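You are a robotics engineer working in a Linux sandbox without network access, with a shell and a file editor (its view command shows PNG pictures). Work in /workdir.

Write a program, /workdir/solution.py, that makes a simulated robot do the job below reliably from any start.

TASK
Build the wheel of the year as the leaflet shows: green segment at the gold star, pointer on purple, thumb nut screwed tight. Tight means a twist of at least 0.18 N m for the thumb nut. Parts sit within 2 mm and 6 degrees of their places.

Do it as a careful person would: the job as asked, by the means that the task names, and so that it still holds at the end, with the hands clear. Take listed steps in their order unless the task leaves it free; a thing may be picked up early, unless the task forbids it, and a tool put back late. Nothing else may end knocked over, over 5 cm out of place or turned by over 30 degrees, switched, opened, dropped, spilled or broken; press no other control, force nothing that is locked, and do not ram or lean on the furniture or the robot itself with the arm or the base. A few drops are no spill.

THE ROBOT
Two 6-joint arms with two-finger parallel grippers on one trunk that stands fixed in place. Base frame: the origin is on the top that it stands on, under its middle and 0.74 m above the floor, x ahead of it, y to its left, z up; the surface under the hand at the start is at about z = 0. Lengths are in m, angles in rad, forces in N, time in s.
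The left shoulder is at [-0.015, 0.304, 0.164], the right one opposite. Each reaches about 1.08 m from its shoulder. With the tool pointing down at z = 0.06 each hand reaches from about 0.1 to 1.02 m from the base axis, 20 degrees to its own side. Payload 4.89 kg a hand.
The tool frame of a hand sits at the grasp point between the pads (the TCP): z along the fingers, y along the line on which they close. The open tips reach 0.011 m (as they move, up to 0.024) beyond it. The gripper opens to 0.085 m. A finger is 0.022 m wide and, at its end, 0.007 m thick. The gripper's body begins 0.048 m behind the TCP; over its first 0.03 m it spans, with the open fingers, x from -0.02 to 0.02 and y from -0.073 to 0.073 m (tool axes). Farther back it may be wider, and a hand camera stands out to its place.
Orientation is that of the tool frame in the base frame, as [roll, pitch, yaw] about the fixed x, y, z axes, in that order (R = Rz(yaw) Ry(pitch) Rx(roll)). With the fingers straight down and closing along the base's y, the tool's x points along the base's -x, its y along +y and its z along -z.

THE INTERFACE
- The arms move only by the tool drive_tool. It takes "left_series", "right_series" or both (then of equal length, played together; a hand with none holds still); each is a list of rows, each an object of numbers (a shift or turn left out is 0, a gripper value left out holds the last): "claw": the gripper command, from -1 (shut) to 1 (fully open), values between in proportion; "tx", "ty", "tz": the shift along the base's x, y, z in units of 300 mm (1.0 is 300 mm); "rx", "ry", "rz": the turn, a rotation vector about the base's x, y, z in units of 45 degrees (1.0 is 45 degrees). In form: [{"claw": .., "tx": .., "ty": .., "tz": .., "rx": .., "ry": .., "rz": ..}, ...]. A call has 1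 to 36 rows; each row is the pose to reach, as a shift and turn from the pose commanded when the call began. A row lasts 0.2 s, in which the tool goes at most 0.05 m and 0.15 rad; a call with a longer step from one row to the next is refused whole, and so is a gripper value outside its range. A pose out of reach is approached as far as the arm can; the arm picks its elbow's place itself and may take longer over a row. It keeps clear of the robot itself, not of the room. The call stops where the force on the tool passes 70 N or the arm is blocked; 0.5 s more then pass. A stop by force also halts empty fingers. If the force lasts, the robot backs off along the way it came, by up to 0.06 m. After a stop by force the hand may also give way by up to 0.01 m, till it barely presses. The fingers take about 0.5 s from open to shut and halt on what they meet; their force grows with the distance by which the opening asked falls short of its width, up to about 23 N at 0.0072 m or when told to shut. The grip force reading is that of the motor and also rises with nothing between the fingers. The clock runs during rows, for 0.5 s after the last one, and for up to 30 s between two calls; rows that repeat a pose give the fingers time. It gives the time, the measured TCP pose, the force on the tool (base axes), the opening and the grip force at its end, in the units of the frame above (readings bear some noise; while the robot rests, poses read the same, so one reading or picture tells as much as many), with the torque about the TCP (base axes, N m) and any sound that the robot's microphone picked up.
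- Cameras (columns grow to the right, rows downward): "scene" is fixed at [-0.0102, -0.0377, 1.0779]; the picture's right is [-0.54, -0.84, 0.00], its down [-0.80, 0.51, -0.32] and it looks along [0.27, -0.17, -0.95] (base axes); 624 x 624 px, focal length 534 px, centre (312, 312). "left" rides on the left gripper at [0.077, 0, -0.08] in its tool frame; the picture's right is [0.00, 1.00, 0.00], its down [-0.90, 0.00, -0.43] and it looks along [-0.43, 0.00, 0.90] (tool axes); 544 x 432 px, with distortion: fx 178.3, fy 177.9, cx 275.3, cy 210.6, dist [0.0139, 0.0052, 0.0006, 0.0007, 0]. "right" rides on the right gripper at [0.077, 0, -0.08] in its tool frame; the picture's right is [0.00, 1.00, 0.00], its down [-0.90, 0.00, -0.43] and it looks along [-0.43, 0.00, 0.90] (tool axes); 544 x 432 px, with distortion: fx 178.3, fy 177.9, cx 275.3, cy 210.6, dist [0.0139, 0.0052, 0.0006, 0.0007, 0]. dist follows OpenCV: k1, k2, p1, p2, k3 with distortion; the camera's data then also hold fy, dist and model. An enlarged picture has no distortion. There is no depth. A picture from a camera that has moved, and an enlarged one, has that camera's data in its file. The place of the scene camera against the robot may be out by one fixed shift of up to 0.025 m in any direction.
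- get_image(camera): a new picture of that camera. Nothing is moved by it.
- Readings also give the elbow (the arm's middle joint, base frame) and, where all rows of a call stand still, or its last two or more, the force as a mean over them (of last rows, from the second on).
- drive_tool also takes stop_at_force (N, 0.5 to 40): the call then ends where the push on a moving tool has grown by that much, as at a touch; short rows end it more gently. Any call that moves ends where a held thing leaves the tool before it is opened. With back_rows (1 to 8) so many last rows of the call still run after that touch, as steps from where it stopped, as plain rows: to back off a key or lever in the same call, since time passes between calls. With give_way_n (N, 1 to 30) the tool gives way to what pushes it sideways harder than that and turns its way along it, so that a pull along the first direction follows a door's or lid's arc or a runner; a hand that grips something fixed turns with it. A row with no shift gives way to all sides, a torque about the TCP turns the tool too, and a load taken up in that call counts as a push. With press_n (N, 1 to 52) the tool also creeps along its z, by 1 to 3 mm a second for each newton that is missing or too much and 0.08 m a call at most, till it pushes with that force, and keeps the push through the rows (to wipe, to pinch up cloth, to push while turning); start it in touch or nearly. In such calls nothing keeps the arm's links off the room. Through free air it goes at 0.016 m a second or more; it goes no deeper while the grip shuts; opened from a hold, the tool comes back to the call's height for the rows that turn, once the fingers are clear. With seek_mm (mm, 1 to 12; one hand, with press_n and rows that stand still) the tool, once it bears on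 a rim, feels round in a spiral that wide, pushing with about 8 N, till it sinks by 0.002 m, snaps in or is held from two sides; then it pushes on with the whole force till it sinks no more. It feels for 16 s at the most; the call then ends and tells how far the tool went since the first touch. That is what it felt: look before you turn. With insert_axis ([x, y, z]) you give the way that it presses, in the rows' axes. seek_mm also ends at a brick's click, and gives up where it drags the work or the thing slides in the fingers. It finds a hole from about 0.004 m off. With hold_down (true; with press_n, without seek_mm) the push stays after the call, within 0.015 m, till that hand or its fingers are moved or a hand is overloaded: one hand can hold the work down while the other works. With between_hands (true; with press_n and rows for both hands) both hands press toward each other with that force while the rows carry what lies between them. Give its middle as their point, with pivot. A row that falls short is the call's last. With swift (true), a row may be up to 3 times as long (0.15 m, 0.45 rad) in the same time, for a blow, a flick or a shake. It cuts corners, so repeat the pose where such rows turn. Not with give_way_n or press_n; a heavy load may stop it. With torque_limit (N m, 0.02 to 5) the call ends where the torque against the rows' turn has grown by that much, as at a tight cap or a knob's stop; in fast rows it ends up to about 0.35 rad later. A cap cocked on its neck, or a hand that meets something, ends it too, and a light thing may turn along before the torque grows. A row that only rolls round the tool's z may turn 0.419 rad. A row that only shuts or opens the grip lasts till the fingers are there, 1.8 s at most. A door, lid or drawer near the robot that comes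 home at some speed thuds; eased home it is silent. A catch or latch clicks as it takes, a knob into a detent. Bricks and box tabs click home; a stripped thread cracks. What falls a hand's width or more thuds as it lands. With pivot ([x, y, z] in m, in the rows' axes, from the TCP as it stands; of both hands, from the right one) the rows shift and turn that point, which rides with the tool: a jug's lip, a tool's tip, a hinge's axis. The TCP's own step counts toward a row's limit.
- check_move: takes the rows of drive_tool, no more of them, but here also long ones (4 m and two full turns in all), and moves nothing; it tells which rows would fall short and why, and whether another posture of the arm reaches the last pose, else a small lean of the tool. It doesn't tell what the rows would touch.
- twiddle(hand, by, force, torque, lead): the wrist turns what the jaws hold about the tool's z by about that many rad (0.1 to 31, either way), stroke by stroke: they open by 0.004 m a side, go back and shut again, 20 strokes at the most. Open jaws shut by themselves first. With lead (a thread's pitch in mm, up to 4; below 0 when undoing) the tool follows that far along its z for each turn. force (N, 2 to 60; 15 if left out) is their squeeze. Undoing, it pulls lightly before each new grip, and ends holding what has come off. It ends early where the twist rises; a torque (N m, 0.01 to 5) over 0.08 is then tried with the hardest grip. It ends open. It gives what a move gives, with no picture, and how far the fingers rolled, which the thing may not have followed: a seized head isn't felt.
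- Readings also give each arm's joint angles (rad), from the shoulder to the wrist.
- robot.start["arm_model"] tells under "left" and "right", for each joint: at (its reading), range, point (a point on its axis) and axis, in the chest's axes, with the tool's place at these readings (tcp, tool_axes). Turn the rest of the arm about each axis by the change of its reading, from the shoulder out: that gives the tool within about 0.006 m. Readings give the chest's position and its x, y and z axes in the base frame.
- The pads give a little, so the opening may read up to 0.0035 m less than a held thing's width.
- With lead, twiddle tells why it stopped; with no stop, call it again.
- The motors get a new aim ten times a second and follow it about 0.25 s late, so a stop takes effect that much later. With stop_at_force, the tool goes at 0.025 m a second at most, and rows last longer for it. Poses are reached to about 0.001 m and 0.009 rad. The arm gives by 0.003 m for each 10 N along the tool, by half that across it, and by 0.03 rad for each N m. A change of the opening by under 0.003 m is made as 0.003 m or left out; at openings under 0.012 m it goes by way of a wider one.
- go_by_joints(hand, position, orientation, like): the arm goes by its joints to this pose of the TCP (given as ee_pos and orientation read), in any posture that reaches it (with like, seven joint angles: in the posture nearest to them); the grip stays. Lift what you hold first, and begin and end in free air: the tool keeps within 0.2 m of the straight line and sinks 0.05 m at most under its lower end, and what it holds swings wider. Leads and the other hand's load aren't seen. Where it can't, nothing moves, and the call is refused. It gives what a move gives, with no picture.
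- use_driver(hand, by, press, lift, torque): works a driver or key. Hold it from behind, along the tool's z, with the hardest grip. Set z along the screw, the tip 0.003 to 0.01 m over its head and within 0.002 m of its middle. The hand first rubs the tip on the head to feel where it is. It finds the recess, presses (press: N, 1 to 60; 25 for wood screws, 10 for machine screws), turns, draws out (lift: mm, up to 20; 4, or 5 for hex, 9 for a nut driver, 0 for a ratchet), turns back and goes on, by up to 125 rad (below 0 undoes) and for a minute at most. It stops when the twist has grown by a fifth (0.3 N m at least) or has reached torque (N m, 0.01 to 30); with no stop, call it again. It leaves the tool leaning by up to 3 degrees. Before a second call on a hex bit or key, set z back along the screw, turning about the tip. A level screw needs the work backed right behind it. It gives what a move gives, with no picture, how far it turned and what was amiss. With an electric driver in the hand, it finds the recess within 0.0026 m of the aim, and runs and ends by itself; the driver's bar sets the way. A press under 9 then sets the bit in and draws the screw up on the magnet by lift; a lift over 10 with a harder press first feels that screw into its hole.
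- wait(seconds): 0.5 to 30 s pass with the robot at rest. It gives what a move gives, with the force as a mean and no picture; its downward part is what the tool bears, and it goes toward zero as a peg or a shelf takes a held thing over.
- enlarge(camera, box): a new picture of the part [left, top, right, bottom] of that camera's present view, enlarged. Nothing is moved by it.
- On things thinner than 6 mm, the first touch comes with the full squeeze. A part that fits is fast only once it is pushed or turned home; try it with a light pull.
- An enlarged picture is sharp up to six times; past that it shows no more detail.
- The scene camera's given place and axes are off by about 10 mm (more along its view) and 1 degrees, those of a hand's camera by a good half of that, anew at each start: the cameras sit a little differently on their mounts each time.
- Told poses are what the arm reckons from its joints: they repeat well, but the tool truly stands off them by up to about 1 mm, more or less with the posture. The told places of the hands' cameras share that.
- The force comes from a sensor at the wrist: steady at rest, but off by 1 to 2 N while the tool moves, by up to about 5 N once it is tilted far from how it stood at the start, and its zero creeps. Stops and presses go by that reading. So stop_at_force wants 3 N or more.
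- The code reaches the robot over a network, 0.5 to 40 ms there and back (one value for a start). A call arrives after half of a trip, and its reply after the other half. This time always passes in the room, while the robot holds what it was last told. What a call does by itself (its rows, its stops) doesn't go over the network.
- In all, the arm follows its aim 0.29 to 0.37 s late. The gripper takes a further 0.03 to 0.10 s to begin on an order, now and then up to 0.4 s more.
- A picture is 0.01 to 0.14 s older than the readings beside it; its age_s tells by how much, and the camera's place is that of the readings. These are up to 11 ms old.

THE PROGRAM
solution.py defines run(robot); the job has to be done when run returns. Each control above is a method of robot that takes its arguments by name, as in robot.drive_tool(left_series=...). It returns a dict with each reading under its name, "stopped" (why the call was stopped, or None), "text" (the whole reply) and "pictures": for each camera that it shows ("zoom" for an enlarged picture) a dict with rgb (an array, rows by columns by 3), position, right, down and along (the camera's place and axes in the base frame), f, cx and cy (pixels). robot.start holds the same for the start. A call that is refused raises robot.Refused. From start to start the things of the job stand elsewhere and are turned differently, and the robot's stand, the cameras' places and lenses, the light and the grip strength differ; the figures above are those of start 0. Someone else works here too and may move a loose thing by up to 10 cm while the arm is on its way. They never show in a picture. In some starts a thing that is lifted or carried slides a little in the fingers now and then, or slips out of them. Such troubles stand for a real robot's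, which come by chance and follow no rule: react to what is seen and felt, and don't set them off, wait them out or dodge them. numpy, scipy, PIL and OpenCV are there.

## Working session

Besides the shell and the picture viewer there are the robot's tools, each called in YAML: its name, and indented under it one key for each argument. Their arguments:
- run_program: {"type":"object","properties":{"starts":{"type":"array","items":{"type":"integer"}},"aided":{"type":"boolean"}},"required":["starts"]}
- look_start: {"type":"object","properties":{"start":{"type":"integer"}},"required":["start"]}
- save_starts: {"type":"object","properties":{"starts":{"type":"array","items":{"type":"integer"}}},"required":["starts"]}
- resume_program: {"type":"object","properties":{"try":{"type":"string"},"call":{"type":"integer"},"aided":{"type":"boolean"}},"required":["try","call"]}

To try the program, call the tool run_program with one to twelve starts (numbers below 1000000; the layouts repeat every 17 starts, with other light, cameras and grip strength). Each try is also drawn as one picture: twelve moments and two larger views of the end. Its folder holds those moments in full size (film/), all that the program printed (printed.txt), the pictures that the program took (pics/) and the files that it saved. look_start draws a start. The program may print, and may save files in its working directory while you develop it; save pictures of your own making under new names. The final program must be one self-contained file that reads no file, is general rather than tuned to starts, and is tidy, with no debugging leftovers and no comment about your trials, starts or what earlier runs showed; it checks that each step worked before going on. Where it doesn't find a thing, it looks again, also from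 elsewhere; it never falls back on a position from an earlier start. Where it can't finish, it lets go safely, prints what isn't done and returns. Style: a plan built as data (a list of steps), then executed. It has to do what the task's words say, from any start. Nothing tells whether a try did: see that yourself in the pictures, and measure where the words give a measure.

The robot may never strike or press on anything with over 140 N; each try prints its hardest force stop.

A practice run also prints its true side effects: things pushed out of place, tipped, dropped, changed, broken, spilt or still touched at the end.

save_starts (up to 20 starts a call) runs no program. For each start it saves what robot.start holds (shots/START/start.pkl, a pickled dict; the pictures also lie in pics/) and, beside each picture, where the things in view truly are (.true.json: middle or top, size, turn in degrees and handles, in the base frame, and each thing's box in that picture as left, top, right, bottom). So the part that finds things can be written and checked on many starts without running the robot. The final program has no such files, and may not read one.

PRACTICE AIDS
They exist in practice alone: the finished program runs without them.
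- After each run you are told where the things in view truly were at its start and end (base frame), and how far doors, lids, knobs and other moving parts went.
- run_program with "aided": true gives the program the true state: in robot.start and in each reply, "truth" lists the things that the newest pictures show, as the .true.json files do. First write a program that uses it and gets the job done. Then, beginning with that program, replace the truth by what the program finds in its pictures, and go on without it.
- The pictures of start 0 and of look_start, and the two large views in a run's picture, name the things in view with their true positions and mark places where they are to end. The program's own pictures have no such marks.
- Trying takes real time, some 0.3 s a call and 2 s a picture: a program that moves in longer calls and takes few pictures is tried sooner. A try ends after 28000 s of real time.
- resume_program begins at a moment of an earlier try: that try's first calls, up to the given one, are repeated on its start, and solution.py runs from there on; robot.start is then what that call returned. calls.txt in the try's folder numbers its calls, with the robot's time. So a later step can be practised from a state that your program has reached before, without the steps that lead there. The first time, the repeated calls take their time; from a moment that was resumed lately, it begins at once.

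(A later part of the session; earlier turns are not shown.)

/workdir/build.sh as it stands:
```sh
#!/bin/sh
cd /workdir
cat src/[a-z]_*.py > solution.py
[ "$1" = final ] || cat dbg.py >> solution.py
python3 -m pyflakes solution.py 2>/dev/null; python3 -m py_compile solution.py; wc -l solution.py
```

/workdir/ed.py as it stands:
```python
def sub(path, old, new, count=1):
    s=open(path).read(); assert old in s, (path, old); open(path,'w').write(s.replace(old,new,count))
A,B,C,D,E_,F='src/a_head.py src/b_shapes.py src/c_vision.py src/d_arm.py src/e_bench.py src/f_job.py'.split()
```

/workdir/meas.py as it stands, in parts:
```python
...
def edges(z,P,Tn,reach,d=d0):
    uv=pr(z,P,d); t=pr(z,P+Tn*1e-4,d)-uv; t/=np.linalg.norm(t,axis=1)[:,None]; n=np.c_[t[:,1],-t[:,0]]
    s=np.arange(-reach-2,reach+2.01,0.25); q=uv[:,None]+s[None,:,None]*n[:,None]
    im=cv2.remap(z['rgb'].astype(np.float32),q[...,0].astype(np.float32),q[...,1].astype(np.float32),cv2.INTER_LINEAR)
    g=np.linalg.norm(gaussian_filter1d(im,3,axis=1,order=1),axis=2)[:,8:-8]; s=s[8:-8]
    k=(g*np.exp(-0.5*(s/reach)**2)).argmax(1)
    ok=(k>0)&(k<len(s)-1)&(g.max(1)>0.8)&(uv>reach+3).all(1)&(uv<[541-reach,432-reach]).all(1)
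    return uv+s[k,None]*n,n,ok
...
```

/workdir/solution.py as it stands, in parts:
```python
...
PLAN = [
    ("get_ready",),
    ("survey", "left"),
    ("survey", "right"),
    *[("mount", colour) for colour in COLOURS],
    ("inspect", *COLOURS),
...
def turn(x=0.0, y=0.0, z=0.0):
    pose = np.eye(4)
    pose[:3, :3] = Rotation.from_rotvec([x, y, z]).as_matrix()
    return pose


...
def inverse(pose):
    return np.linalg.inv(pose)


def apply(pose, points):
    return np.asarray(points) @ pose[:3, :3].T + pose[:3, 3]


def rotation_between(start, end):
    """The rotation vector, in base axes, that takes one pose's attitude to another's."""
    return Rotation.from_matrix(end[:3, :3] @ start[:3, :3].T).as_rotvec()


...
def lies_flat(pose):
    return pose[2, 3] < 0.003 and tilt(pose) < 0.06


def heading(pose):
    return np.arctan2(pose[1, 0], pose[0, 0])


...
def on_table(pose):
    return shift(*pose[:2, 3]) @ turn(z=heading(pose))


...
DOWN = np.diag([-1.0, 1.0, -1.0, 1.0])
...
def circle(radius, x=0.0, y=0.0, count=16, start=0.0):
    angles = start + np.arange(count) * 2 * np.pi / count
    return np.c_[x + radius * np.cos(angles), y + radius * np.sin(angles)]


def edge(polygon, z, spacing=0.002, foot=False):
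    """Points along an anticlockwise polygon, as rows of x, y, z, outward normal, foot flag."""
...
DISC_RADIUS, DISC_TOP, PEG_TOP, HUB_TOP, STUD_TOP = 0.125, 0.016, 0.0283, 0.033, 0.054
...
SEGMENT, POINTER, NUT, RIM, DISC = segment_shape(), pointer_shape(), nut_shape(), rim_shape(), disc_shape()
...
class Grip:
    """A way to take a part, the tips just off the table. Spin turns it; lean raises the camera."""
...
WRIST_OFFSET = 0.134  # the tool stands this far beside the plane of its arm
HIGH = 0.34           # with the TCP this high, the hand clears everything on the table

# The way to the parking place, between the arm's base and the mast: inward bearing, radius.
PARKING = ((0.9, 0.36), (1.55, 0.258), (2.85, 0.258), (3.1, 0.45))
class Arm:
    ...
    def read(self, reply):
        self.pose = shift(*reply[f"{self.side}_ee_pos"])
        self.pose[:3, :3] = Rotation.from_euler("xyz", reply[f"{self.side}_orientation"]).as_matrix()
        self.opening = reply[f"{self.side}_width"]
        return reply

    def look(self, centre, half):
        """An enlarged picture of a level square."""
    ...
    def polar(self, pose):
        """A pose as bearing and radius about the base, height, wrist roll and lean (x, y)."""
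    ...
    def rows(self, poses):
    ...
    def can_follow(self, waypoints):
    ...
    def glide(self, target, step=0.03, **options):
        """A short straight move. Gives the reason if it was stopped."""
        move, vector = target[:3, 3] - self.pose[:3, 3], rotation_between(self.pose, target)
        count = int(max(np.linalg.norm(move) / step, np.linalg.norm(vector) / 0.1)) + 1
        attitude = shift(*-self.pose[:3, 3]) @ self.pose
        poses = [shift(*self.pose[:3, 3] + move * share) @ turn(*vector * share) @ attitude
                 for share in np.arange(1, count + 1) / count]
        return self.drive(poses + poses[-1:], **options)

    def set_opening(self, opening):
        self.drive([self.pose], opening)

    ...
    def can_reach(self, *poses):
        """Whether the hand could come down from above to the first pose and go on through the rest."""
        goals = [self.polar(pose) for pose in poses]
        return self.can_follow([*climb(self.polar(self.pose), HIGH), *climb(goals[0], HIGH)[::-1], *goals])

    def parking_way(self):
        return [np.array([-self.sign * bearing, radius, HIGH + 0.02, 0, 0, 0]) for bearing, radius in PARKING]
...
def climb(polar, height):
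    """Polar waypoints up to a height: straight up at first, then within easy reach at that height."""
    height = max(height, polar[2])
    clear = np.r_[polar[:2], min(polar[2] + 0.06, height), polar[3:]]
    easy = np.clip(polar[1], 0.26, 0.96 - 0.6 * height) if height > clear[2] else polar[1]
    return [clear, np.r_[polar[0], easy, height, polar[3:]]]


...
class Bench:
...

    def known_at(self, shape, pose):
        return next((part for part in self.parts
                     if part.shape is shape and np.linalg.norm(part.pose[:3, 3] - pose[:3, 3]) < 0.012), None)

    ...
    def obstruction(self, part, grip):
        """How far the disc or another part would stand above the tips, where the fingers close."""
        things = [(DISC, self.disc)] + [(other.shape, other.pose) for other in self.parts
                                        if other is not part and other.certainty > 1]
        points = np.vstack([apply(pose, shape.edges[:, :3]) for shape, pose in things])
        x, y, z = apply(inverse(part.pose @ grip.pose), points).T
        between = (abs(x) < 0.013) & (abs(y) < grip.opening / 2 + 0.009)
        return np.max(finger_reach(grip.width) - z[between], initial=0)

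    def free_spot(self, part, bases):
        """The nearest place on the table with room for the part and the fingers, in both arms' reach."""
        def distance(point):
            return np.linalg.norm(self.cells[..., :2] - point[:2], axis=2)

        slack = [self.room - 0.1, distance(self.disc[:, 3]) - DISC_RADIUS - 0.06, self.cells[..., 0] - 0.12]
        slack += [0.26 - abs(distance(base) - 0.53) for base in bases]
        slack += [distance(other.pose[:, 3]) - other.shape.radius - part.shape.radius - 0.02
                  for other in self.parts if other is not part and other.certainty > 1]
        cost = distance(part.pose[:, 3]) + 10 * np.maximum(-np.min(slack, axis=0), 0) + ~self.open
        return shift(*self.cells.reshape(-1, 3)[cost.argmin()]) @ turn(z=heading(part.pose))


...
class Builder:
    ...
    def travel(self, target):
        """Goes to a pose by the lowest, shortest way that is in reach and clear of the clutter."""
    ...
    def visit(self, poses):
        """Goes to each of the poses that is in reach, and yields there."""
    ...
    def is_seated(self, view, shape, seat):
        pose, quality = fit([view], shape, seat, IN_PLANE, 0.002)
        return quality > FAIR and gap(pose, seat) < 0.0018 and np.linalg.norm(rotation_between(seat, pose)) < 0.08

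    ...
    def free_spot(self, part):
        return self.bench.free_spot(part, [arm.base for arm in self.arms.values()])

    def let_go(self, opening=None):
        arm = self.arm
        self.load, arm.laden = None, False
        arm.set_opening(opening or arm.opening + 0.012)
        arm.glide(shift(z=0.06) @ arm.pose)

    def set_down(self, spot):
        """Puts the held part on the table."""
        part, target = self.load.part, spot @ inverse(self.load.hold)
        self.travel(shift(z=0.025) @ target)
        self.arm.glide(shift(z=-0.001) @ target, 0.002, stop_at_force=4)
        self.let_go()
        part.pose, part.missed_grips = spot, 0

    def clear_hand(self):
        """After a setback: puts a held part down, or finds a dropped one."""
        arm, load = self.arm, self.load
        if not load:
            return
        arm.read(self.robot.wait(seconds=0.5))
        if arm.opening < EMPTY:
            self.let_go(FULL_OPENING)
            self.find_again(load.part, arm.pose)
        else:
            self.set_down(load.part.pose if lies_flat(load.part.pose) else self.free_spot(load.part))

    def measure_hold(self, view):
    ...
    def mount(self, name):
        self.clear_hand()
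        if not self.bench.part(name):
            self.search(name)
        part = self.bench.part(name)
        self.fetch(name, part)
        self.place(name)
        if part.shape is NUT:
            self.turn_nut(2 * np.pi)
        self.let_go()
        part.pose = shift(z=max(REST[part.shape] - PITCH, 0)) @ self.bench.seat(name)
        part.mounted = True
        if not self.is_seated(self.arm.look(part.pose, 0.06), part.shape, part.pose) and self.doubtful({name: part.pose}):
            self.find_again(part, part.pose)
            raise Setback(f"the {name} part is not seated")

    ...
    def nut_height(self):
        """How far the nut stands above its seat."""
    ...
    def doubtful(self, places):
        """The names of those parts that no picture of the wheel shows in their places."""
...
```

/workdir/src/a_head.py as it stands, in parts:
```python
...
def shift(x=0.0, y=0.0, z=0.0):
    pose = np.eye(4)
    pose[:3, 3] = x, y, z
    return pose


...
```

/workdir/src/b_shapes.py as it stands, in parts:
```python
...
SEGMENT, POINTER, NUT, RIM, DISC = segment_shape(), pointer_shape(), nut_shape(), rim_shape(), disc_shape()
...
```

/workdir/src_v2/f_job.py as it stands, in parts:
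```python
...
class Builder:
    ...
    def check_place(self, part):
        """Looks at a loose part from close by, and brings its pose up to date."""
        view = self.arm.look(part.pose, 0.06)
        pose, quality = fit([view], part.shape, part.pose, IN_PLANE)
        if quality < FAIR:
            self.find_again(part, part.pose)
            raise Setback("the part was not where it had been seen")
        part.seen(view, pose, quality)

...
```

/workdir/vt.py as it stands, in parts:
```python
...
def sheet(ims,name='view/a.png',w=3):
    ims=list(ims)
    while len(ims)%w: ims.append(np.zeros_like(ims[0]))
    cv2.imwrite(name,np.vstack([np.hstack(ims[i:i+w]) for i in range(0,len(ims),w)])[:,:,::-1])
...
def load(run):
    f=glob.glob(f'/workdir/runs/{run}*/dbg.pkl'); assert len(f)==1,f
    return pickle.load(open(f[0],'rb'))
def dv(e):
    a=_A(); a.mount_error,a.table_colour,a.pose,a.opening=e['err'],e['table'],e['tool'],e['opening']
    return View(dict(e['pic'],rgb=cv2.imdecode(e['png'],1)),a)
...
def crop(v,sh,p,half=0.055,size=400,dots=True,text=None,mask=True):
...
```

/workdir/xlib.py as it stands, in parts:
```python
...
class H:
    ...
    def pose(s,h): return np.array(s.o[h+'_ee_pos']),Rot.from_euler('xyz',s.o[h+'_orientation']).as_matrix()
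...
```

```bash
cd /workdir && cat > t12.py <<'EOF'
from vt import *
ims=[]
for run,name in (('014_start19','nut'),('014_start21','nut'),('014_start23','pointer')):
    L=load(run)['log']
    es=[e for e in L if e['tag']=='look_round']
    if run.endswith('21'): es=[e for e in L if e['tag'] in('check_place','line_up') and e['t']>640][-3:]
    else: es=es[-5:-2]
    for e in es:
        v=dv(e); t=e['truth']; k=[n for n in t if name in n][0]; c=t[k]['centre']
        print(run,e['tag'],e['t'],k,t[k])
        ims.append(crop(v,NUT,shift(c[0],c[1],c[2]-0.017),half=0.06,dots=False,text=f'{run} {e["t"]:.0f}'))
sheet(ims)
EOF
python3 t12.py | cut -c1-400
```

```text
014_start19 look_round 1394.6 thumb nut {'name': 'thumb nut', 'centre': [0.311, -0.097, 0.03], 'size': [0.03, 0.029, 0.017], 'yaw': 129.0, 'tilt': 90, 'foot_top_z': [0.012, 0.049]}
014_start19 look_round 1397.5 thumb nut {'name': 'thumb nut', 'centre': [0.311, -0.097, 0.03], 'size': [0.03, 0.029, 0.017], 'yaw': 129.0, 'tilt': 90, 'foot_top_z': [0.012, 0.049]}
014_start19 look_round 1402.1 thumb nut {'name': 'thumb nut', 'centre': [0.311, -0.097, 0.03], 'size': [0.03, 0.029, 0.017], 'yaw': 129.0, 'tilt': 90, 'foot_top_z': [0.012, 0.049]}
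014_start21 check_place 674.0 thumb nut {'name': 'thumb nut', 'centre': [0.415, -0.144, 0.009], 'size': [0.03, 0.029, 0.017], 'yaw': -38.0, 'tilt': 180, 'foot_top_z': [0.0, 0.017]}
014_start21 line_up 681.8 thumb nut {'name': 'thumb nut', 'centre': [0.282, -0.015, 0.072], 'size': [0.03, 0.029, 0.017], 'yaw': -35.0, 'tilt': 180, 'foot_top_z': [0.063, 0.08]}
014_start21 line_up 683.0 thumb nut {'name': 'thumb nut', 'centre': [0.281, -0.014, 0.074], 'size': [0.03, 0.029, 0.017], 'yaw': -35.0, 'tilt': 177, 'foot_top_z': [0.064, 0.083]}
014_start23 look_round 1435.2 pointer {'name': 'pointer', 'centre': [0.345, 0.089, 0.035], 'size': [0.035, 0.083, 0.01], 'yaw': 17.0, 'tilt': 84, 'foot_top_z': [0.016, 0.054]}
014_start23 look_round 1438.3 pointer {'name': 'pointer', 'centre': [0.345, 0.089, 0.035], 'size': [0.035, 0.083, 0.01], 'yaw': 17.0, 'tilt': 84, 'foot_top_z': [0.016, 0.054]}
014_start23 look_round 1444.1 pointer {'name': 'pointer', 'centre': [0.345, 0.089, 0.035], 'size': [0.035, 0.083, 0.01], 'yaw': 17.0, 'tilt': 84, 'foot_top_z': [0.016, 0.054]}
```

View /workdir/view/a.png

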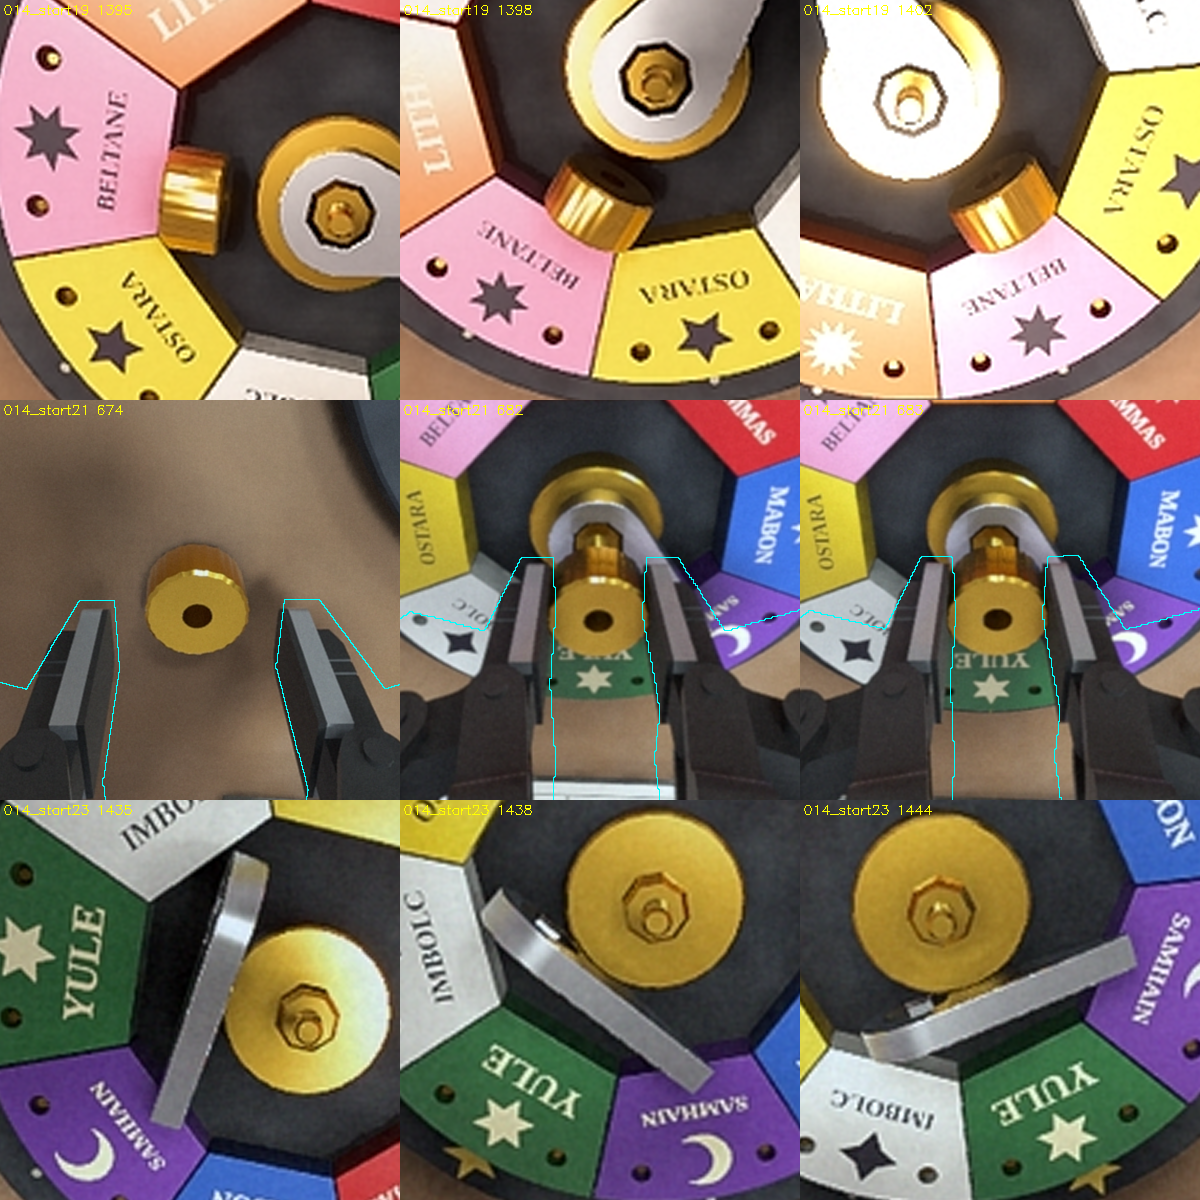

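```bash
cd /workdir && ls runs | tr '\n' ' '; echo; for r in 007 008 009 010 011 012 013 014; do python3 summ.py $r 2>/dev/null | grep -E "SLIP|##" | sed -E 's/^([0-9.]+ [a-z]+:).*(SLIP@[a-z_\/]+ \[[^]]*\]).*/\1 \2/' | tr '\n' ' '; echo; done
```

```text
002_start1 003_start1 003_start16 003_start4 003_start9 004_start1 004_start4 004_start9 005_start0 006_start0 007_start6 008_start9 009_start17 009_start20 010_start26 011_start22 011_start34 011_start37 011_start43 012_start37 013_start24 013_start25 013_start28 013_start32 013_start33 013_start37 014_start18 014_start19 014_start21 014_start23 014_start27 014_start29 
## 007_start6 
## 008_start9 
## 009_start17 
## 010_start26 
## 011_start22 
## 012_start37 
## 013_start24 ## 013_start25 ## 013_start28 92.7 green: SLIP@pick/fetch [-25.2, -180.0, 48.2] ## 013_start32 151.3 yellow: SLIP@travel/place [271.5, -312.5, 48.2] 362.3 blue: SLIP@pick/fetch [32.0, 288.9, 46.6] ## 013_start33 207.2 orange: SLIP@travel/place [299.1, 146.6, 71.3] ## 013_start37 
## 014_start18 106.7 green: SLIP@pick/fetch [306.6, -91.4, 69.5] 195.3 yellow: SLIP@pick/fetch [415.7, -394.6, 48.3] 317.0 red: SLIP@travel/_drop_place [240.5, -386.6, 81.0] ## 014_start19 ## 014_start21 ## 014_start23 142.6 white: SLIP@travel/place [403.8, 274.2, 71.6] 232.5 yellow: SLIP@travel/place [321.3, -3.6, 72.0] ## 014_start27 ## 014_start29 
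```

```bash
cd /workdir && rm -rf src_v3 && cp -r src src_v3 && cat > e1.py <<'EOF'
from ed import *
sub(D,'''        goals = [self.polar(pose) for pose in poses]
        return self.can_follow([*climb(self.polar(self.pose), HIGH), *climb(goals[0], HIGH)[::-1], *goals])
''','''        goals = [self.polar(pose) for pose in poses]
        way = [*climb(self.polar(self.pose), HIGH), *climb(goals[0], HIGH)[::-1], *goals]
        return all(abs(goal[3]) < MOST_ROLL for goal in goals) and self.can_follow(way)
''')
sub(D,'''HIGH = 0.34           # with the TCP this high, the hand clears everything on the table
''','''HIGH = 0.34           # with the TCP this high, the hand clears everything on the table
MOST_ROLL = 2.93      # leaves the wrist some room for corrections before its stop
''')
sub(D,'''        count = int(max(np.linalg.norm(move) / step, np.linalg.norm(vector) / 0.1)) + 1
''','''        count = min(int(max(np.linalg.norm(move) / step, np.linalg.norm(vector) / 0.1)) + 1, 35)
''')
sub(F,'''        """Puts the held part on the table."""
        part, target = self.load.part, spot @ inverse(self.load.hold)
        self.travel(shift(z=0.025) @ target)
        self.arm.glide(shift(z=-0.001) @ target, 0.002, stop_at_force=4)
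        self.let_go()
        part.pose, part.missed_grips = spot, 0
''','''        """Puts the held part down at a spot, turned if need be; failing that, right where it is."""
        arm, part, grasp = self.arm, self.load.part, inverse(self.load.hold)
        next(self.visit(shift(z=0.025) @ spot @ turn(z=spin) @ grasp for spin in (0, 1, -1, 2, -2)), None)
        part.pose, part.missed_grips = on_table(arm.pose @ self.load.hold), 0
        arm.glide(shift(z=-0.001) @ part.pose @ grasp, 0.002, stop_at_force=4)
        self.let_go()
''')
sub(F,'''            self.set_down(load.part.pose if lies_flat(load.part.pose) else self.free_spot(load.part))
''','''            self.set_down(self.free_spot(load.part))
''')
sub(E_,'''        """How far the disc or another part would stand above the tips, where the fingers close."""
        things = [(DISC, self.disc)] + [(other.shape, other.pose) for other in self.parts
                                        if other is not part and other.certainty > 1]
        points = np.vstack([apply(pose, shape.edges[:, :3]) for shape, pose in things])
''','''        """How far the disc or another part would stand above the tips, where the fingers close."""
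        things = [(DISC.edges, self.disc), (edge(circle(0.011), STUD_TOP), self.disc)]
        things += [(other.shape.edges, other.pose) for other in self.others(part)]
        points = np.vstack([apply(pose, edges[:, :3]) for edges, pose in things])
''')
sub(E_,'''        slack += [distance(other.pose[:, 3]) - other.shape.radius - part.shape.radius - 0.02
                  for other in self.parts if other is not part and other.certainty > 1]
''','''        slack += [distance(other.pose[:, 3]) - other.shape.radius - part.shape.radius - 0.02
                  for other in self.others(part)]
''')
sub(E_,'''    def known_at(self, shape, pose):''','''    def others(self, part):
        return [other for other in self.parts if other is not part and other.certainty > 1]

    def known_at(self, shape, pose):''')
sub(F,'''        if not self.is_seated(self.arm.look(part.pose, 0.06), part.shape, part.pose) and self.doubtful({name: part.pose}):
''','''        view = self.arm.look(part.pose, 0.06)
        if not self.is_seated(view, part.shape, part.pose) and self.doubtful({name: part.pose}):
''')
EOF
python3 e1.py && ./build.sh && awk 'length>120' solution.py | head -3 | cut -c1-60; tail -5 runs/013_start37/calls.txt; cat runs/013_start37/printed.txt; ls runs/013_start37
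```

```text
1284 solution.py
def _v6(p): return np.round(np.r_[p[:3, 3] * 1000, np.degree
        _LOG.append(dict(tag=st[0], side=arm.side, pic=pic, 
                h = k.get("hand") or ("left" if "left_series
316 614.5 s enlarge
317 614.6 s check_move
318 616.7 s drive_tool
319 616.7 s enlarge
320 621.5 s drive_tool
The wheel is built: segments and pointer seen in place, thumb nut tight.
real 1153 s, 70 views
calls.txt
dbg.pkl
film
film.png
log.txt
pics
printed.txt
solution.py
```

```bash
cd /workdir && cat > dbg_torque.py <<'EOF'

# ======================= development: after the job, try the nut with a smaller twist
def _probe(s):
    for twist in (0.2,):
        s.nut_height(); before = dict(_TR["thumb nut"])
        arm = s.arm
        grip = Grip(NUT, heading(arm.pose @ DOWN))
        target = shift(*s.bench.part("nut").pose[:3, 3]) @ shift(z=0.003) @ grip.pose
        arm.glide(shift(z=0.02) @ target, opening=grip.opening)
        arm.glide(target, 0.004, stop_at_force=5)
        arm.set_opening(0)
        start = arm.pose
        r = s.robot.drive_tool(**{arm.side + "_series": arm.rows([start @ turn(z=0.004 * i) for i in range(1, 37)])}, torque_limit=twist)
        arm.read(r)
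        print("probe", twist, "torque", r[arm.side + "_torque"], "rolled", rotation_between(start, arm.pose).round(3), (r["stopped"] or "")[:80])
        s.let_go(); s.nut_height()
        print("   nut yaw", before["yaw"], "->", _TR["thumb nut"]["yaw"])
Builder.probe = _probe
PLAN.insert(-1, ("probe",))
EOF
cat dbg_torque.py >> solution.py; python3 -m py_compile solution.py; grep -h twidd runs/013_start37/log.txt | cut -c1-900
```

```text
 460.6 twidd r turn_nut/mount 0 [269.5, 54.4, 75.3] w 0.0449 F [-0.2, -0.3, -0.1] j6 0.55  fingers rolled: 6.283 | strokes: 4
 533.0 twidd r turn_nut/work_nut 0 [269.4, 54.7, 73.6] w 0.0444 F [-0.4, -0.1, 0.3] j6 2.642  fingers rolled: 17.802 | strokes: 7
 610.6 twidd r turn_nut/work_nut 0 [269.4, 54.0, 71.6] w 0.0439 F [-0.7, -0.1, 0.7] j6 0.41 the twist at the wrist rose to the torque asked for fingers rolled: 14.12 | strokes: 7 | stopped: the twist at the wrist rose to the torque asked for
```

run_program:
  starts: [46,47,48,44,40,38,36]
  aided: true

```text
start 46: the program ran to its end; ended at 633 s after 312 calls; force stops 0; side effects: none; picture: runs/015_start46/film.png
truly, at the start (base frame, m): slate disc middle [0.275, -0.02, 0.027], turned -80.0 degrees; yule segment middle [0.199, -0.26, 0.008], turned 105.0 degrees; imbolc segment middle [0.424, 0.329, 0.008], turned -84.0 degrees; ostara segment middle [0.417, -0.345, 0.008], turned 60.0 degrees; beltane segment middle [0.073, 0.169, 0.008], turned -115.0 degrees; litha segment middle [0.341, 0.247, 0.008], turned -91.0 degrees; lammas segment middle [0.298, -0.355, 0.008], turned -166.0 degrees; mabon segment middle [0.186, 0.241, 0.008], turned -159.0 degrees; samhain segment middle [0.303, -0.234, 0.008], turned -31.0 degrees; pointer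 middle [0.519, 0.19, 0.005], turned -112.0 degrees; thumb nut middle [0.419, -0.204, 0.009], turned -35.0 degrees; glitter jar middle [0.51, -0.55, 0.026], turned -90.0 degrees; leaflet middle [0.606, -0.078, 0.133], turned -87.0 degrees; pigment bottle middle [0.45, -0.62, 0.061], turned -90.0 degrees; pigment bottle middle [0.37, -0.6, 0.061], turned -98.0 degrees
truly, at the end (base frame, m): slate disc middle [0.274, -0.02, 0.027], turned -80.0 degrees; yule segment middle [0.35, -0.007, 0.024], turned -80.0 degrees; imbolc segment middle [0.338, -0.064, 0.024], turned -126.0 degrees; ostara segment middle [0.288, -0.096, 0.024], turned -170.0 degrees; beltane segment middle [0.231, -0.083, 0.024], turned 145.0 degrees; litha segment middle [0.199, -0.034, 0.024], turned 100.0 degrees; lammas segment middle [0.212, 0.024, 0.024], turned 55.0 degrees; mabon segment middle [0.261, 0.056, 0.024], turned 10.0 degrees; samhain segment middle [0.319, 0.043, 0.024], turned -35.0 degrees; pointer middle [0.289, 0.0, 0.038], turned -35.0 degrees; thumb nut middle [0.274, -0.02, 0.051], turned -52.0 degrees; pigment bottle middle [0.37, -0.6, 0.061], turned -98.0 degrees; glitter jar middle [0.51, -0.55, 0.026], turned -90.0 degrees; pigment bottle middle [0.45, -0.62, 0.061], turned -90.0 degrees; journal middle [0.39, 0.59, 0.009], turned -101.0 degrees
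mount blue - the part has slipped from the fingers
probe 0.2 torque [0.06, 0.12, -0.1] rolled [-0.    -0.002  0.   ] stopped in row 6 (right hand): the torque grew by the amount asked; the commande
   nut yaw -52.0 -> -52.0
The wheel is built: segments and pointer seen in place, thumb nut tight.
real 1059 s, 76 views

start 47: the program ran to its end; ended at 642 s after 343 calls; force stops 0; side effects: none; picture: runs/015_start47/film.png
truly, at the start (base frame, m): slate disc middle [0.268, 0.048, 0.027], turned -91.0 degrees; yule segment middle [0.03, -0.199, 0.008], turned -23.0 degrees; imbolc segment middle [0.303, 0.388, 0.008], turned 133.0 degrees; ostara segment middle [0.366, -0.316, 0.008], turned -143.0 degrees; beltane segment middle [0.074, 0.135, 0.008], turned 173.0 degrees; litha segment middle [0.207, 0.24, 0.008], turned -77.0 degrees; lammas segment middle [0.248, -0.401, 0.008], turned 54.0 degrees; samhain segment middle [0.262, -0.172, 0.008], turned -120.0 degrees; pointer middle [0.312, 0.271, 0.005], turned 178.0 degrees; thumb nut middle [0.421, -0.182, 0.009], turned 153.0 degrees; leaflet middle [0.578, 0.167, 0.133], turned -95.0 degrees; glitter jar middle [0.46, -0.5, 0.026], turned -90.0 degrees
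truly, at the end (base frame, m): slate disc middle [0.268, 0.048, 0.027], turned -91.0 degrees; yule segment middle [0.345, 0.047, 0.024], turned -91.0 degrees; imbolc segment middle [0.322, -0.007, 0.024], turned -136.0 degrees; ostara segment middle [0.267, -0.029, 0.024], turned 179.0 degrees; beltane segment middle [0.213, -0.006, 0.024], turned 134.0 degrees; litha segment middle [0.191, 0.049, 0.024], turned 90.0 degrees; lammas segment middle [0.214, 0.103, 0.024], turned 44.0 degrees; mabon segment middle [0.268, 0.125, 0.024], turned -1.0 degrees; samhain segment middle [0.322, 0.102, 0.024], turned -46.0 degrees; pointer middle [0.285, 0.065, 0.038], turned -45.0 degrees; thumb nut middle [0.268, 0.048, 0.051], turned 137.0 degrees; pigment bottle middle [0.32, -0.55, 0.061], turned -98.0 degrees; glitter jar middle [0.46, -0.5, 0.026], turned -90.0 degrees; pigment bottle middle [0.4, -0.57, 0.061], turned -90.0 degrees; leaflet middle [0.578, 0.167, 0.133], turned -95.0 degrees; journal middle [0.34, 0.64, 0.009], turned -101.0 degrees
mount white - from close by, this is not the white part
mount blue - the part has slipped from the fingers
mount pointer - the part has slipped from the fingers
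probe 0.2 torque [0.08, 0.14, 0.01] rolled [ 0.001 -0.003 -0.131] stopped in row 36 (right hand): the torque grew by the amount asked; the command
   nut yaw 137.0 -> 137.0
The wheel is built: segments and pointer seen in place, thumb nut tight.
real 1092 s, 82 views

start 48: the program ran to its end; ended at 611 s after 318 calls; force stops 0; side effects: none; picture: runs/015_start48/film.png
truly, at the start (base frame, m): slate disc middle [0.277, -0.007, 0.027], turned -86.0 degrees; yule segment middle [0.241, -0.205, 0.008], turned -73.0 degrees; imbolc segment middle [0.314, 0.317, 0.008], turned -44.0 degrees; ostara segment middle [0.421, -0.304, 0.008], turned 66.0 degrees; beltane segment middle [0.25, 0.191, 0.008], turned -116.0 degrees; litha segment middle [0.334, 0.192, 0.008], turned -87.0 degrees; samhain segment middle [0.325, -0.218, 0.008], turned -101.0 degrees; pointer middle [0.552, 0.251, 0.005], turned 63.0 degrees; thumb nut middle [0.41, -0.18, 0.009], turned 16.0 degrees; leaflet middle [0.581, -0.044, 0.133], turned -89.0 degrees; glitter jar middle [0.51, -0.55, 0.026], turned -90.0 degrees; pigment bottle middle [0.45, -0.62, 0.061], turned -90.0 degrees; pigment bottle middle [0.37, -0.6, 0.061], turned -98.0 degrees
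truly, at the end (base frame, m): slate disc middle [0.275, -0.009, 0.027], turned -86.0 degrees; yule segment middle [0.352, -0.004, 0.024], turned -87.0 degrees; imbolc segment middle [0.333, -0.059, 0.024], turned -131.0 degrees; ostara segment middle [0.28, -0.086, 0.024], turned -176.0 degrees; beltane segment middle [0.225, -0.067, 0.024], turned 139.0 degrees; litha segment middle [0.198, -0.014, 0.024], turned 94.0 degrees; lammas segment middle [0.218, 0.042, 0.024], turned 49.0 degrees; mabon segment middle [0.27, 0.068, 0.024], turned 4.0 degrees; samhain segment middle [0.326, 0.049, 0.024], turned -41.0 degrees; pointer middle [0.291, 0.009, 0.038], turned -41.0 degrees; thumb nut middle [0.275, -0.009, 0.051], turned 3.0 degrees; pigment bottle middle [0.37, -0.6, 0.061], turned -98.0 degrees; glitter jar middle [0.51, -0.55, 0.026], turned -90.0 degrees; pigment bottle middle [0.45, -0.62, 0.061], turned -90.0 degrees; journal middle [0.39, 0.591, 0.009], turned -101.0 degrees
mount orange - the part has slipped from the fingers
probe 0.2 torque [0.07, -0.07, -0.17] rolled [-0.    -0.    -0.004] stopped in row 5 (right hand): the torque grew by the amount asked; the commande
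   nut yaw 3.0 -> 3.0
The wheel is built: segments and pointer seen in place, thumb nut tight.
real 1095 s, 78 views

start 44: the program ran to its end; ended at 609 s after 313 calls; force stops 0; side effects: none; picture: runs/015_start44/film.png
truly, at the start (base frame, m): slate disc middle [0.287, 0.012, 0.027], turned -90.0 degrees; yule segment middle [0.047, -0.107, 0.008], turned -74.0 degrees; imbolc segment middle [0.34, 0.308, 0.008], turned 91.0 degrees; ostara segment middle [0.506, -0.283, 0.008], turned 120.0 degrees; beltane segment middle [0.257, 0.2, 0.008], turned -102.0 degrees; litha segment middle [0.341, 0.201, 0.008], turned -75.0 degrees; lammas segment middle [0.176, -0.228, 0.008], turned -129.0 degrees; mabon segment middle [0.015, 0.156, 0.008], turned 153.0 degrees; samhain segment middle [0.346, -0.181, 0.008], turned -113.0 degrees; pointer middle [0.435, 0.305, 0.005], turned -28.0 degrees; thumb nut middle [0.47, -0.104, 0.009], turned -120.0 degrees; leaflet middle [0.621, -0.001, 0.133], turned -91.0 degrees
truly, at the end (base frame, m): slate disc middle [0.284, 0.011, 0.027], turned -91.0 degrees; yule segment middle [0.361, 0.01, 0.024], turned -91.0 degrees; imbolc segment middle [0.339, -0.044, 0.024], turned -136.0 degrees; ostara segment middle [0.284, -0.066, 0.024], turned 179.0 degrees; beltane segment middle [0.229, -0.043, 0.024], turned 135.0 degrees; litha segment middle [0.207, 0.012, 0.024], turned 89.0 degrees; lammas segment middle [0.231, 0.066, 0.024], turned 44.0 degrees; mabon segment middle [0.285, 0.088, 0.024], turned -1.0 degrees; samhain segment middle [0.339, 0.065, 0.024], turned -46.0 degrees; pointer middle [0.302, 0.028, 0.038], turned -46.0 degrees; thumb nut middle [0.284, 0.011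, 0.051], turned -140.0 degrees; pigment bottle middle [0.37, -0.6, 0.061], turned -98.0 degrees; glitter jar middle [0.51, -0.55, 0.026], turned -90.0 degrees; pigment bottle middle [0.45, -0.62, 0.061], turned -90.0 degrees; journal middle [0.39, 0.59, 0.009], turned -101.0 degrees
mount red - the part has slipped from the fingers
probe 0.2 torque [-0.11, 0.03, 0.04] rolled [ 0.     0.001 -0.002] stopped in row 4 (right hand): the torque grew by the amount asked; the commande
   nut yaw -140.0 -> -140.0
The wheel is built: segments and pointer seen in place, thumb nut tight.
real 1128 s, 79 views

start 40: the program ran to its end; ended at 588 s after 294 calls; force stops 0; side effects: none; picture: runs/015_start40/film.png
truly, at the start (base frame, m): slate disc middle [0.314, 0.083, 0.027], turned -83.0 degrees; yule segment middle [0.128, -0.148, 0.008], turned 161.0 degrees; imbolc segment middle [0.447, 0.456, 0.008], turned -52.0 degrees; ostara segment middle [0.517, -0.149, 0.008], turned 2.0 degrees; beltane segment middle [0.115, 0.26, 0.008], turned 51.0 degrees; litha segment middle [0.306, 0.292, 0.008], turned -73.0 degrees; lammas segment middle [0.133, -0.291, 0.008], turned -68.0 degrees; mabon segment middle [0.213, 0.389, 0.008], turned 20.0 degrees; samhain segment middle [0.272, -0.144, 0.008], turned 100.0 degrees; pointer middle [0.463, 0.338, 0.005], turned -174.0 degrees; thumb nut middle [0.442, -0.119, 0.009], turned -83.0 degrees; leaflet middle [0.665, 0.141, 0.133], turned -83.0 degrees; glitter jar middle [0.51, -0.45, 0.026], turned -90.0 degrees
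truly, at the end (base frame, m): slate disc middle [0.313, 0.082, 0.027], turned -83.0 degrees; yule segment middle [0.39, 0.091, 0.024], turned -83.0 degrees; imbolc segment middle [0.374, 0.035, 0.024], turned -128.0 degrees; ostara segment middle [0.323, 0.006, 0.024], turned -173.0 degrees; beltane segment middle [0.266, 0.021, 0.024], turned 142.0 degrees; litha segment middle [0.237, 0.072, 0.024], turned 97.0 degrees; lammas segment middle [0.253, 0.129, 0.024], turned 52.0 degrees; mabon segment middle [0.304, 0.158, 0.024], turned 7.0 degrees; samhain segment middle [0.361, 0.143, 0.024], turned -38.0 degrees; pointer middle [0.328, 0.101, 0.038], turned -38.0 degrees; thumb nut middle [0.313, 0.082, 0.051], turned -96.0 degrees; pigment bottle middle [0.37, -0.5, 0.061], turned -98.0 degrees; pigment bottle middle [0.45, -0.52, 0.061], turned -90.0 degrees; glitter jar middle [0.51, -0.45, 0.026], turned -90.0 degrees
probe 0.2 torque [0.08, 0.36, 0.08] rolled [0.    0.001 0.   ] stopped in row 2 (right hand): the torque grew by the amount asked; the commande
   nut yaw -96.0 -> -96.0
The wheel is built: segments and pointer seen in place, thumb nut tight.
real 1042 s, 74 views

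start 38: the program ran to its end; ended at 598 s after 304 calls; force stops 0; side effects: none; picture: runs/015_start38/film.png
truly, at the start (base frame, m): slate disc middle [0.282, -0.014, 0.027], turned -83.0 degrees; yule segment middle [0.17, -0.221, 0.008], turned -83.0 degrees; imbolc segment middle [0.339, 0.427, 0.008], turned 41.0 degrees; ostara segment middle [0.355, -0.343, 0.008], turned 166.0 degrees; beltane segment middle [0.186, 0.19, 0.008], turned -113.0 degrees; litha segment middle [0.337, 0.21, 0.008], turned -5.0 degrees; lammas segment middle [0.243, -0.373, 0.008], turned -44.0 degrees; samhain segment middle [0.297, -0.229, 0.008], turned -5.0 degrees; pointer middle [0.433, 0.22, 0.005], turned -176.0 degrees; thumb nut middle [0.471, -0.239, 0.009], turned 136.0 degrees; leaflet middle [0.599, 0.102, 0.133], turned -87.0 degrees; glitter jar middle [0.51, -0.55, 0.026], turned -90.0 degrees
truly, at the end (base frame, m): slate disc middle [0.281, -0.015, 0.027], turned -83.0 degrees; yule segment middle [0.357, -0.006, 0.024], turned -83.0 degrees; imbolc segment middle [0.341, -0.063, 0.024], turned -128.0 degrees; ostara segment middle [0.29, -0.092, 0.024], turned -173.0 degrees; beltane segment middle [0.233, -0.076, 0.024], turned 141.0 degrees; litha segment middle [0.204, -0.025, 0.024], turned 97.0 degrees; lammas segment middle [0.22, 0.032, 0.024], turned 52.0 degrees; mabon segment middle [0.271, 0.061, 0.024], turned 7.0 degrees; samhain segment middle [0.328, 0.045, 0.024], turned -39.0 degrees; pointer middle [0.296, 0.004, 0.038], turned -38.0 degrees; thumb nut middle [0.281, -0.015, 0.051], turned 121.0 degrees; pigment bottle middle [0.37, -0.6, 0.061], turned -98.0 degrees; glitter jar middle [0.51,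 -0.55, 0.026], turned -90.0 degrees; pigment bottle middle [0.45, -0.62, 0.061], turned -90.0 degrees; journal middle [0.39, 0.591, 0.009], turned -101.0 degrees; leaflet middle [0.599, 0.102, 0.133], turned -87.0 degrees
mount white - the part was not where it had been seen
probe 0.2 torque [0.17, 0.18, 0.11] rolled [-0.     0.     0.003] stopped in row 2 (right hand): the torque grew by the amount asked; the commande
   nut yaw 121.0 -> 121.0
The wheel is built: segments and pointer seen in place, thumb nut tight.
real 1126 s, 75 views

start 36: the program ran to its end; ended at 687 s after 344 calls; force stops 0; side effects: none; picture: runs/015_start36/film.png
truly, at the start (base frame, m): slate disc middle [0.341, -0.066, 0.027], turned -100.0 degrees; imbolc segment middle [0.355, 0.25, 0.008], turned -179.0 degrees; ostara segment middle [0.418, -0.439, 0.008], turned 117.0 degrees; beltane segment middle [0.142, 0.122, 0.008], turned -103.0 degrees; litha segment middle [0.299, 0.144, 0.008], turned -98.0 degrees; lammas segment middle [0.235, -0.453, 0.008], turned 106.0 degrees; mabon segment middle [0.191, 0.225, 0.008], turned 147.0 degrees; samhain segment middle [0.324, -0.273, 0.008], turned -151.0 degrees; pointer middle [0.471, 0.179, 0.005], turned -145.0 degrees; thumb nut middle [0.478, -0.285, 0.009], turned -129.0 degrees; leaflet middle [0.623, -0.12, 0.133], turned -91.0 degrees; glitter jar middle [0.51, -0.6, 0.026], turned -90.0 degrees; pigment bottle middle [0.45, -0.67, 0.061], turned -90.0 degrees; pigment bottle middle [0.37, -0.65, 0.061], turned -98.0 degrees
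truly, at the end (base frame, m): slate disc middle [0.339, -0.065, 0.027], turned -101.0 degrees; yule segment middle [0.414, -0.08, 0.024], turned -101.0 degrees; imbolc segment middle [0.382, -0.129, 0.024], turned -146.0 degrees; ostara segment middle [0.324, -0.141, 0.024], turned 169.0 degrees; beltane segment middle [0.275, -0.108, 0.024], turned 124.0 degrees; litha segment middle [0.264, -0.05, 0.024], turned 79.0 degrees; lammas segment middle [0.296, -0.001, 0.024], turned 34.0 degrees; mabon segment middle [0.354, 0.01, 0.024], turned -10.0 degrees; samhain segment middle [0.403, -0.022, 0.024], turned -57.0 degrees; pointer middle [0.359, -0.052, 0.038], turned -56.0 degrees; thumb nut middle [0.339, -0.065, 0.051], turned -178.0 degrees; journal middle [0.39, 0.541, 0.009], turned -101.0 degrees; pigment bottle middle [0.37, -0.65, 0.061], turned -98.0 degrees; glitter jar middle [0.51, -0.6, 0.026], turned -90.0 degrees; pigment bottle middle [0.45, -0.67, 0.061], turned -90.0 degrees; leaflet middle [0.623, -0.12, 0.133], turned -91.0 degrees
mount white - from close by, this is not the white part
probe 0.2 torque [0.16, 0.24, -0.04] rolled [ 0.    -0.     0.001] stopped in row 3 (right hand): the torque grew by the amount asked; the commande
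   nut yaw -178.0 -> -178.0
The wheel is built: segments and pointer seen in place, thumb nut tight.
real 1318 s, 79 views
```

```bash
cd /workdir && grep -n twiddle runs/015_start47/calls.txt; grep -E "twidd|nut_height|probe" runs/015_start47/log.txt | cut -c1-260; for s in 46 48 44 40 38 36; do grep -E "twidd" runs/015_start$s/log.txt | sed -E 's/.*(fingers rolled: [0-9.]+).*/\1/' | tr '\n' ' '; echo; done
cat > solution.py <<'EOF'
import numpy as np
def run(robot):
    def yaw():
        r = robot.get_image(camera="right")
        t = [t for t in r["truth"] if t["name"] in ("thumb nut", "slate disc")]
        return [(x["name"], x["yaw"], x["centre"][2]) for x in t]
    print("before", yaw())
    for by, tq in [(20, 0.07), (2, 0.10), (2, 0.14), (2, 0.18), (2, 0.22), (2, 0.28), (2, 0.28), (2, 0.35), (2, 0.42), (2, 0.5), (2, 0.6), (2, 0.8)]:
        r = robot.twiddle(hand="right", by=by, force=15, torque=tq, lead=1.25)
        ex = [l for l in r["text"].split("\n") if not l.startswith(("head pan", "left_", "right_", "t:", "chest", "left joints", "right joints"))]
        print(tq, round(r["t"], 1), ex, r["right_torque"], yaw())
EOF
```

```text
305:305 464.0 s twiddle
314:314 534.6 s twiddle
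322:322 612.0 s twiddle
 464.0 twidd r turn_nut/mount 0 [267.9, 48.3, 74.9] w 0.0451 F [0.2, -0.3, -0.9] j6 0.51  fingers rolled: 6.283 | strokes: 4
 467.8 drive r travel/nut_height 3 [267.7, 49.4, 135.1] w 0.0571 F [0.8, 0.4, -0.7] j6 0.513  
 467.8   fit#76 nut_height NUT q=0.90 [267.5, 49.2, 48.9, -0.0, 0.0, -0.6] d [-0.0, 0.0, 5.9, -0.0, -0.0, 0.0]
 534.6 twidd r turn_nut/work_nut 0 [267.5, 48.1, 74.0] w 0.0451 F [0.0, 0.3, -0.7] j6 2.616  fingers rolled: 17.802 | strokes: 7
 538.4 drive r travel/nut_height 3 [267.5, 49.1, 134.4] w 0.0571 F [0.2, -0.5, -0.6] j6 2.616  
 538.4   fit#77 nut_height NUT q=0.89 [267.1, 48.8, 46.0, -0.0, 0.0, -0.5] d [0.1, -0.0, 3.0, -0.0, 0.0, -0.0]
 612.0 twidd r turn_nut/work_nut 0 [267.3, 47.9, 71.6] w 0.0451 F [0.1, 0.0, -0.1] j6 0.405 the twist at the wrist rose to the torque asked for fingers rolled: 14.224 | strokes: 7 | stopped: the twist at the wrist rose to the torque asked for
 615.8 drive r travel/nut_height 3 [267.3, 49.5, 135.1] w 0.0571 F [0.0, -0.4, -0.3] j6 0.41  
 615.8   fit#78 nut_height NUT q=0.94 [267.0, 48.6, 43.2, -0.0, 0.0, -0.6] d [-0.0, 0.0, 0.2, -0.0, -0.0, 0.0]
 619.4 drive r travel/nut_height 3 [267.5, 48.3, 135.3] w 0.0571 F [0.2, 0.4, 0.6] j6 -0.394  
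 619.4   fit#80 nut_height NUT q=0.85 [267.0, 48.8, 42.7, -0.0, 0.0, -0.6] d [-0.1, 0.0, -0.3, 0.0, -0.0, 0.0]
 620.8 drive r _probe/carry_out 3 [266.6, 48.8, 91.1] w 0.0431 F [-0.1, -0.3, -0.3] j6 -0.401  
 622.6 drive r _probe/carry_out 6 [267.1, 48.7, 71.0] w 0.0431 F [0.0, 0.3, -0.8] j6 -0.394  
 624.2 drive r set_opening/_probe 1 [267.7, 48.8, 71.1] w 0.0297 F [0.0, -0.4, 1.3] j6 -0.389  
 633.4 drive r _probe/carry_out 36 [267.8, 48.9, 71.1] w 0.0283 F [-0.3, -0.2, 0.5] j6 -0.258 stopped in row 36 (right hand): the torque grew by the amount asked 
 635.8 drive r let_go/_probe 4 [267.8, 48.7, 131.4] w 0.04 F [0.4, -0.1, -0.6] j6 -0.258  
 637.1 drive r travel/nut_height 3 [266.6, 49.1, 134.5] w 0.04 F [0.4, 0.0, 0.2] j6 -0.257  
 637.1   fit#81 nut_height NUT q=0.99 [267.1, 48.8, 42.9, -0.0, 0.0, -0.6] d [-0.0, 0.0, 0.0, -0.0, -0.0, 0.0]
fingers rolled: 6.283 fingers rolled: 18.151 fingers rolled: 13.84 
fingers rolled: 6.283 fingers rolled: 17.977 fingers rolled: 14.172 
fingers rolled: 6.283 fingers rolled: 17.453 fingers rolled: 14.224 
fingers rolled: 6.283 fingers rolled: 17.977 fingers rolled: 13.718 
fingers rolled: 6.283 fingers rolled: 18.151 fingers rolled: 13.718 
fingers rolled: 6.283 fingers rolled: 17.628 fingers rolled: 13.788 
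```

resume_program:
  try: "015_start47"
  call: 321
  aided: true

```text
start 47: the program ran to its end; ended at 776 s after 25 calls; force stops 0; side effects: none; picture: runs/016_start47/film.png
truly, at the start (base frame, m): slate disc middle [0.268, 0.048, 0.027], turned -91.0 degrees; yule segment middle [0.03, -0.199, 0.008], turned -23.0 degrees; imbolc segment middle [0.303, 0.388, 0.008], turned 133.0 degrees; ostara segment middle [0.366, -0.316, 0.008], turned -143.0 degrees; beltane segment middle [0.074, 0.135, 0.008], turned 173.0 degrees; litha segment middle [0.207, 0.24, 0.008], turned -77.0 degrees; lammas segment middle [0.248, -0.401, 0.008], turned 54.0 degrees; samhain segment middle [0.262, -0.172, 0.008], turned -120.0 degrees; pointer middle [0.312, 0.271, 0.005], turned 178.0 degrees; thumb nut middle [0.421, -0.182, 0.009], turned 153.0 degrees; leaflet middle [0.578, 0.167, 0.133], turned -95.0 degrees; glitter jar middle [0.46, -0.5, 0.026], turned -90.0 degrees
truly, at the end (base frame, m): slate disc middle [0.265, 0.045, 0.027], turned -91.0 degrees; yule segment middle [0.342, 0.045, 0.024], turned -91.0 degrees; imbolc segment middle [0.319, -0.01, 0.024], turned -136.0 degrees; ostara segment middle [0.265, -0.031, 0.024], turned 179.0 degrees; beltane segment middle [0.21, -0.009, 0.024], turned 134.0 degrees; litha segment middle [0.189, 0.046, 0.024], turned 90.0 degrees; lammas segment middle [0.212, 0.1, 0.024], turned 44.0 degrees; mabon segment middle [0.266, 0.122, 0.024], turned -1.0 degrees; samhain segment middle [0.32, 0.099, 0.024], turned -46.0 degrees; pointer middle [0.283, 0.063, 0.038], turned -45.0 degrees; thumb nut middle [0.265, 0.045, 0.051], turned 136.0 degrees; leaflet middle [0.578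, 0.167, 0.133], turned -95.0 degrees; journal middle [0.34, 0.64, 0.009], turned -101.0 degrees
before [('slate disc', -91.0, 0.027), ('thumb nut', -146.0, 0.054)]
0.07 612.6 ['fingers rolled: 13.858', 'strokes: 7', 'stopped: the twist at the wrist rose to the torque asked for'] [0.01, 0.01, 0.01] [('slate disc', -91.0, 0.027), ('thumb nut', 145.0, 0.051)]
0.1 624.2 ['fingers rolled: 0.0', 'strokes: 2', 'stopped: the twist at the wrist rose to the torque asked for'] [0.03, 0.04, -0.01] [('slate disc', -91.0, 0.027), ('thumb nut', 140.0, 0.051)]
0.14 635.9 ['fingers rolled: 0.0', 'strokes: 2', 'stopped: the twist at the wrist rose to the torque asked for'] [0.08, 0.04, -0.01] [('slate disc', -91.0, 0.027), ('thumb nut', 138.0, 0.051)]
0.18 647.5 ['fingers rolled: 0.0', 'strokes: 2', 'stopped: the twist at the wrist rose to the torque asked for'] [0.04, -0.11, 0.02] [('slate disc', -91.0, 0.027), ('thumb nut', 138.0, 0.051)]
0.22 659.5 ['fingers rolled: 0.0', 'strokes: 2', 'stopped: the twist at the wrist rose to the torque asked for'] [0.08, 0.04, 0.0] [('slate disc', -91.0, 0.027), ('thumb nut', 138.0, 0.051)]
0.28 670.6 ['fingers rolled: 0.017', 'strokes: 2', 'stopped: the twist at the wrist rose to the torque asked for'] [0.03, 0.04, 0.0] [('slate disc', -91.0, 0.027), ('thumb nut', 138.0, 0.051)]
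0.28 682.2 ['fingers rolled: 0.0', 'strokes: 2', 'stopped: the twist at the wrist rose to the torque asked for'] [-0.07, -0.01, 0.01] [('slate disc', -91.0, 0.027), ('thumb nut', 138.0, 0.051)]
0.35 691.9 ['fingers rolled: 2.007', 'strokes: 2'] [-0.1, 0.0, 0.02] [('slate disc', -91.0, 0.027), ('thumb nut', 137.0, 0.051)]
0.42 714.0 ['fingers rolled: 1.379', 'strokes: 3', 'stopped: the twist at the wrist rose to the torque asked for'] [-0.05, 0.01, 0.0] [('slate disc', -91.0, 0.027), ('thumb nut', 137.0, 0.051)]
0.5 730.3 ['fingers rolled: 2.007', 'strokes: 3'] [0.03, -0.01, 0.02] [('slate disc', -91.0, 0.027), ('thumb nut', 137.0, 0.051)]
0.6 753.9 ['fingers rolled: 2.007', 'strokes: 3'] [0.06, 0.01, -0.01] [('slate disc', -91.0, 0.027), ('thumb nut', 137.0, 0.051)]
0.8 776.3 ['fingers rolled: 2.007', 'strokes: 3'] [0.02, 0.04, 0.0] [('slate disc', -91.0, 0.027), ('thumb nut', 136.0, 0.051)]
```

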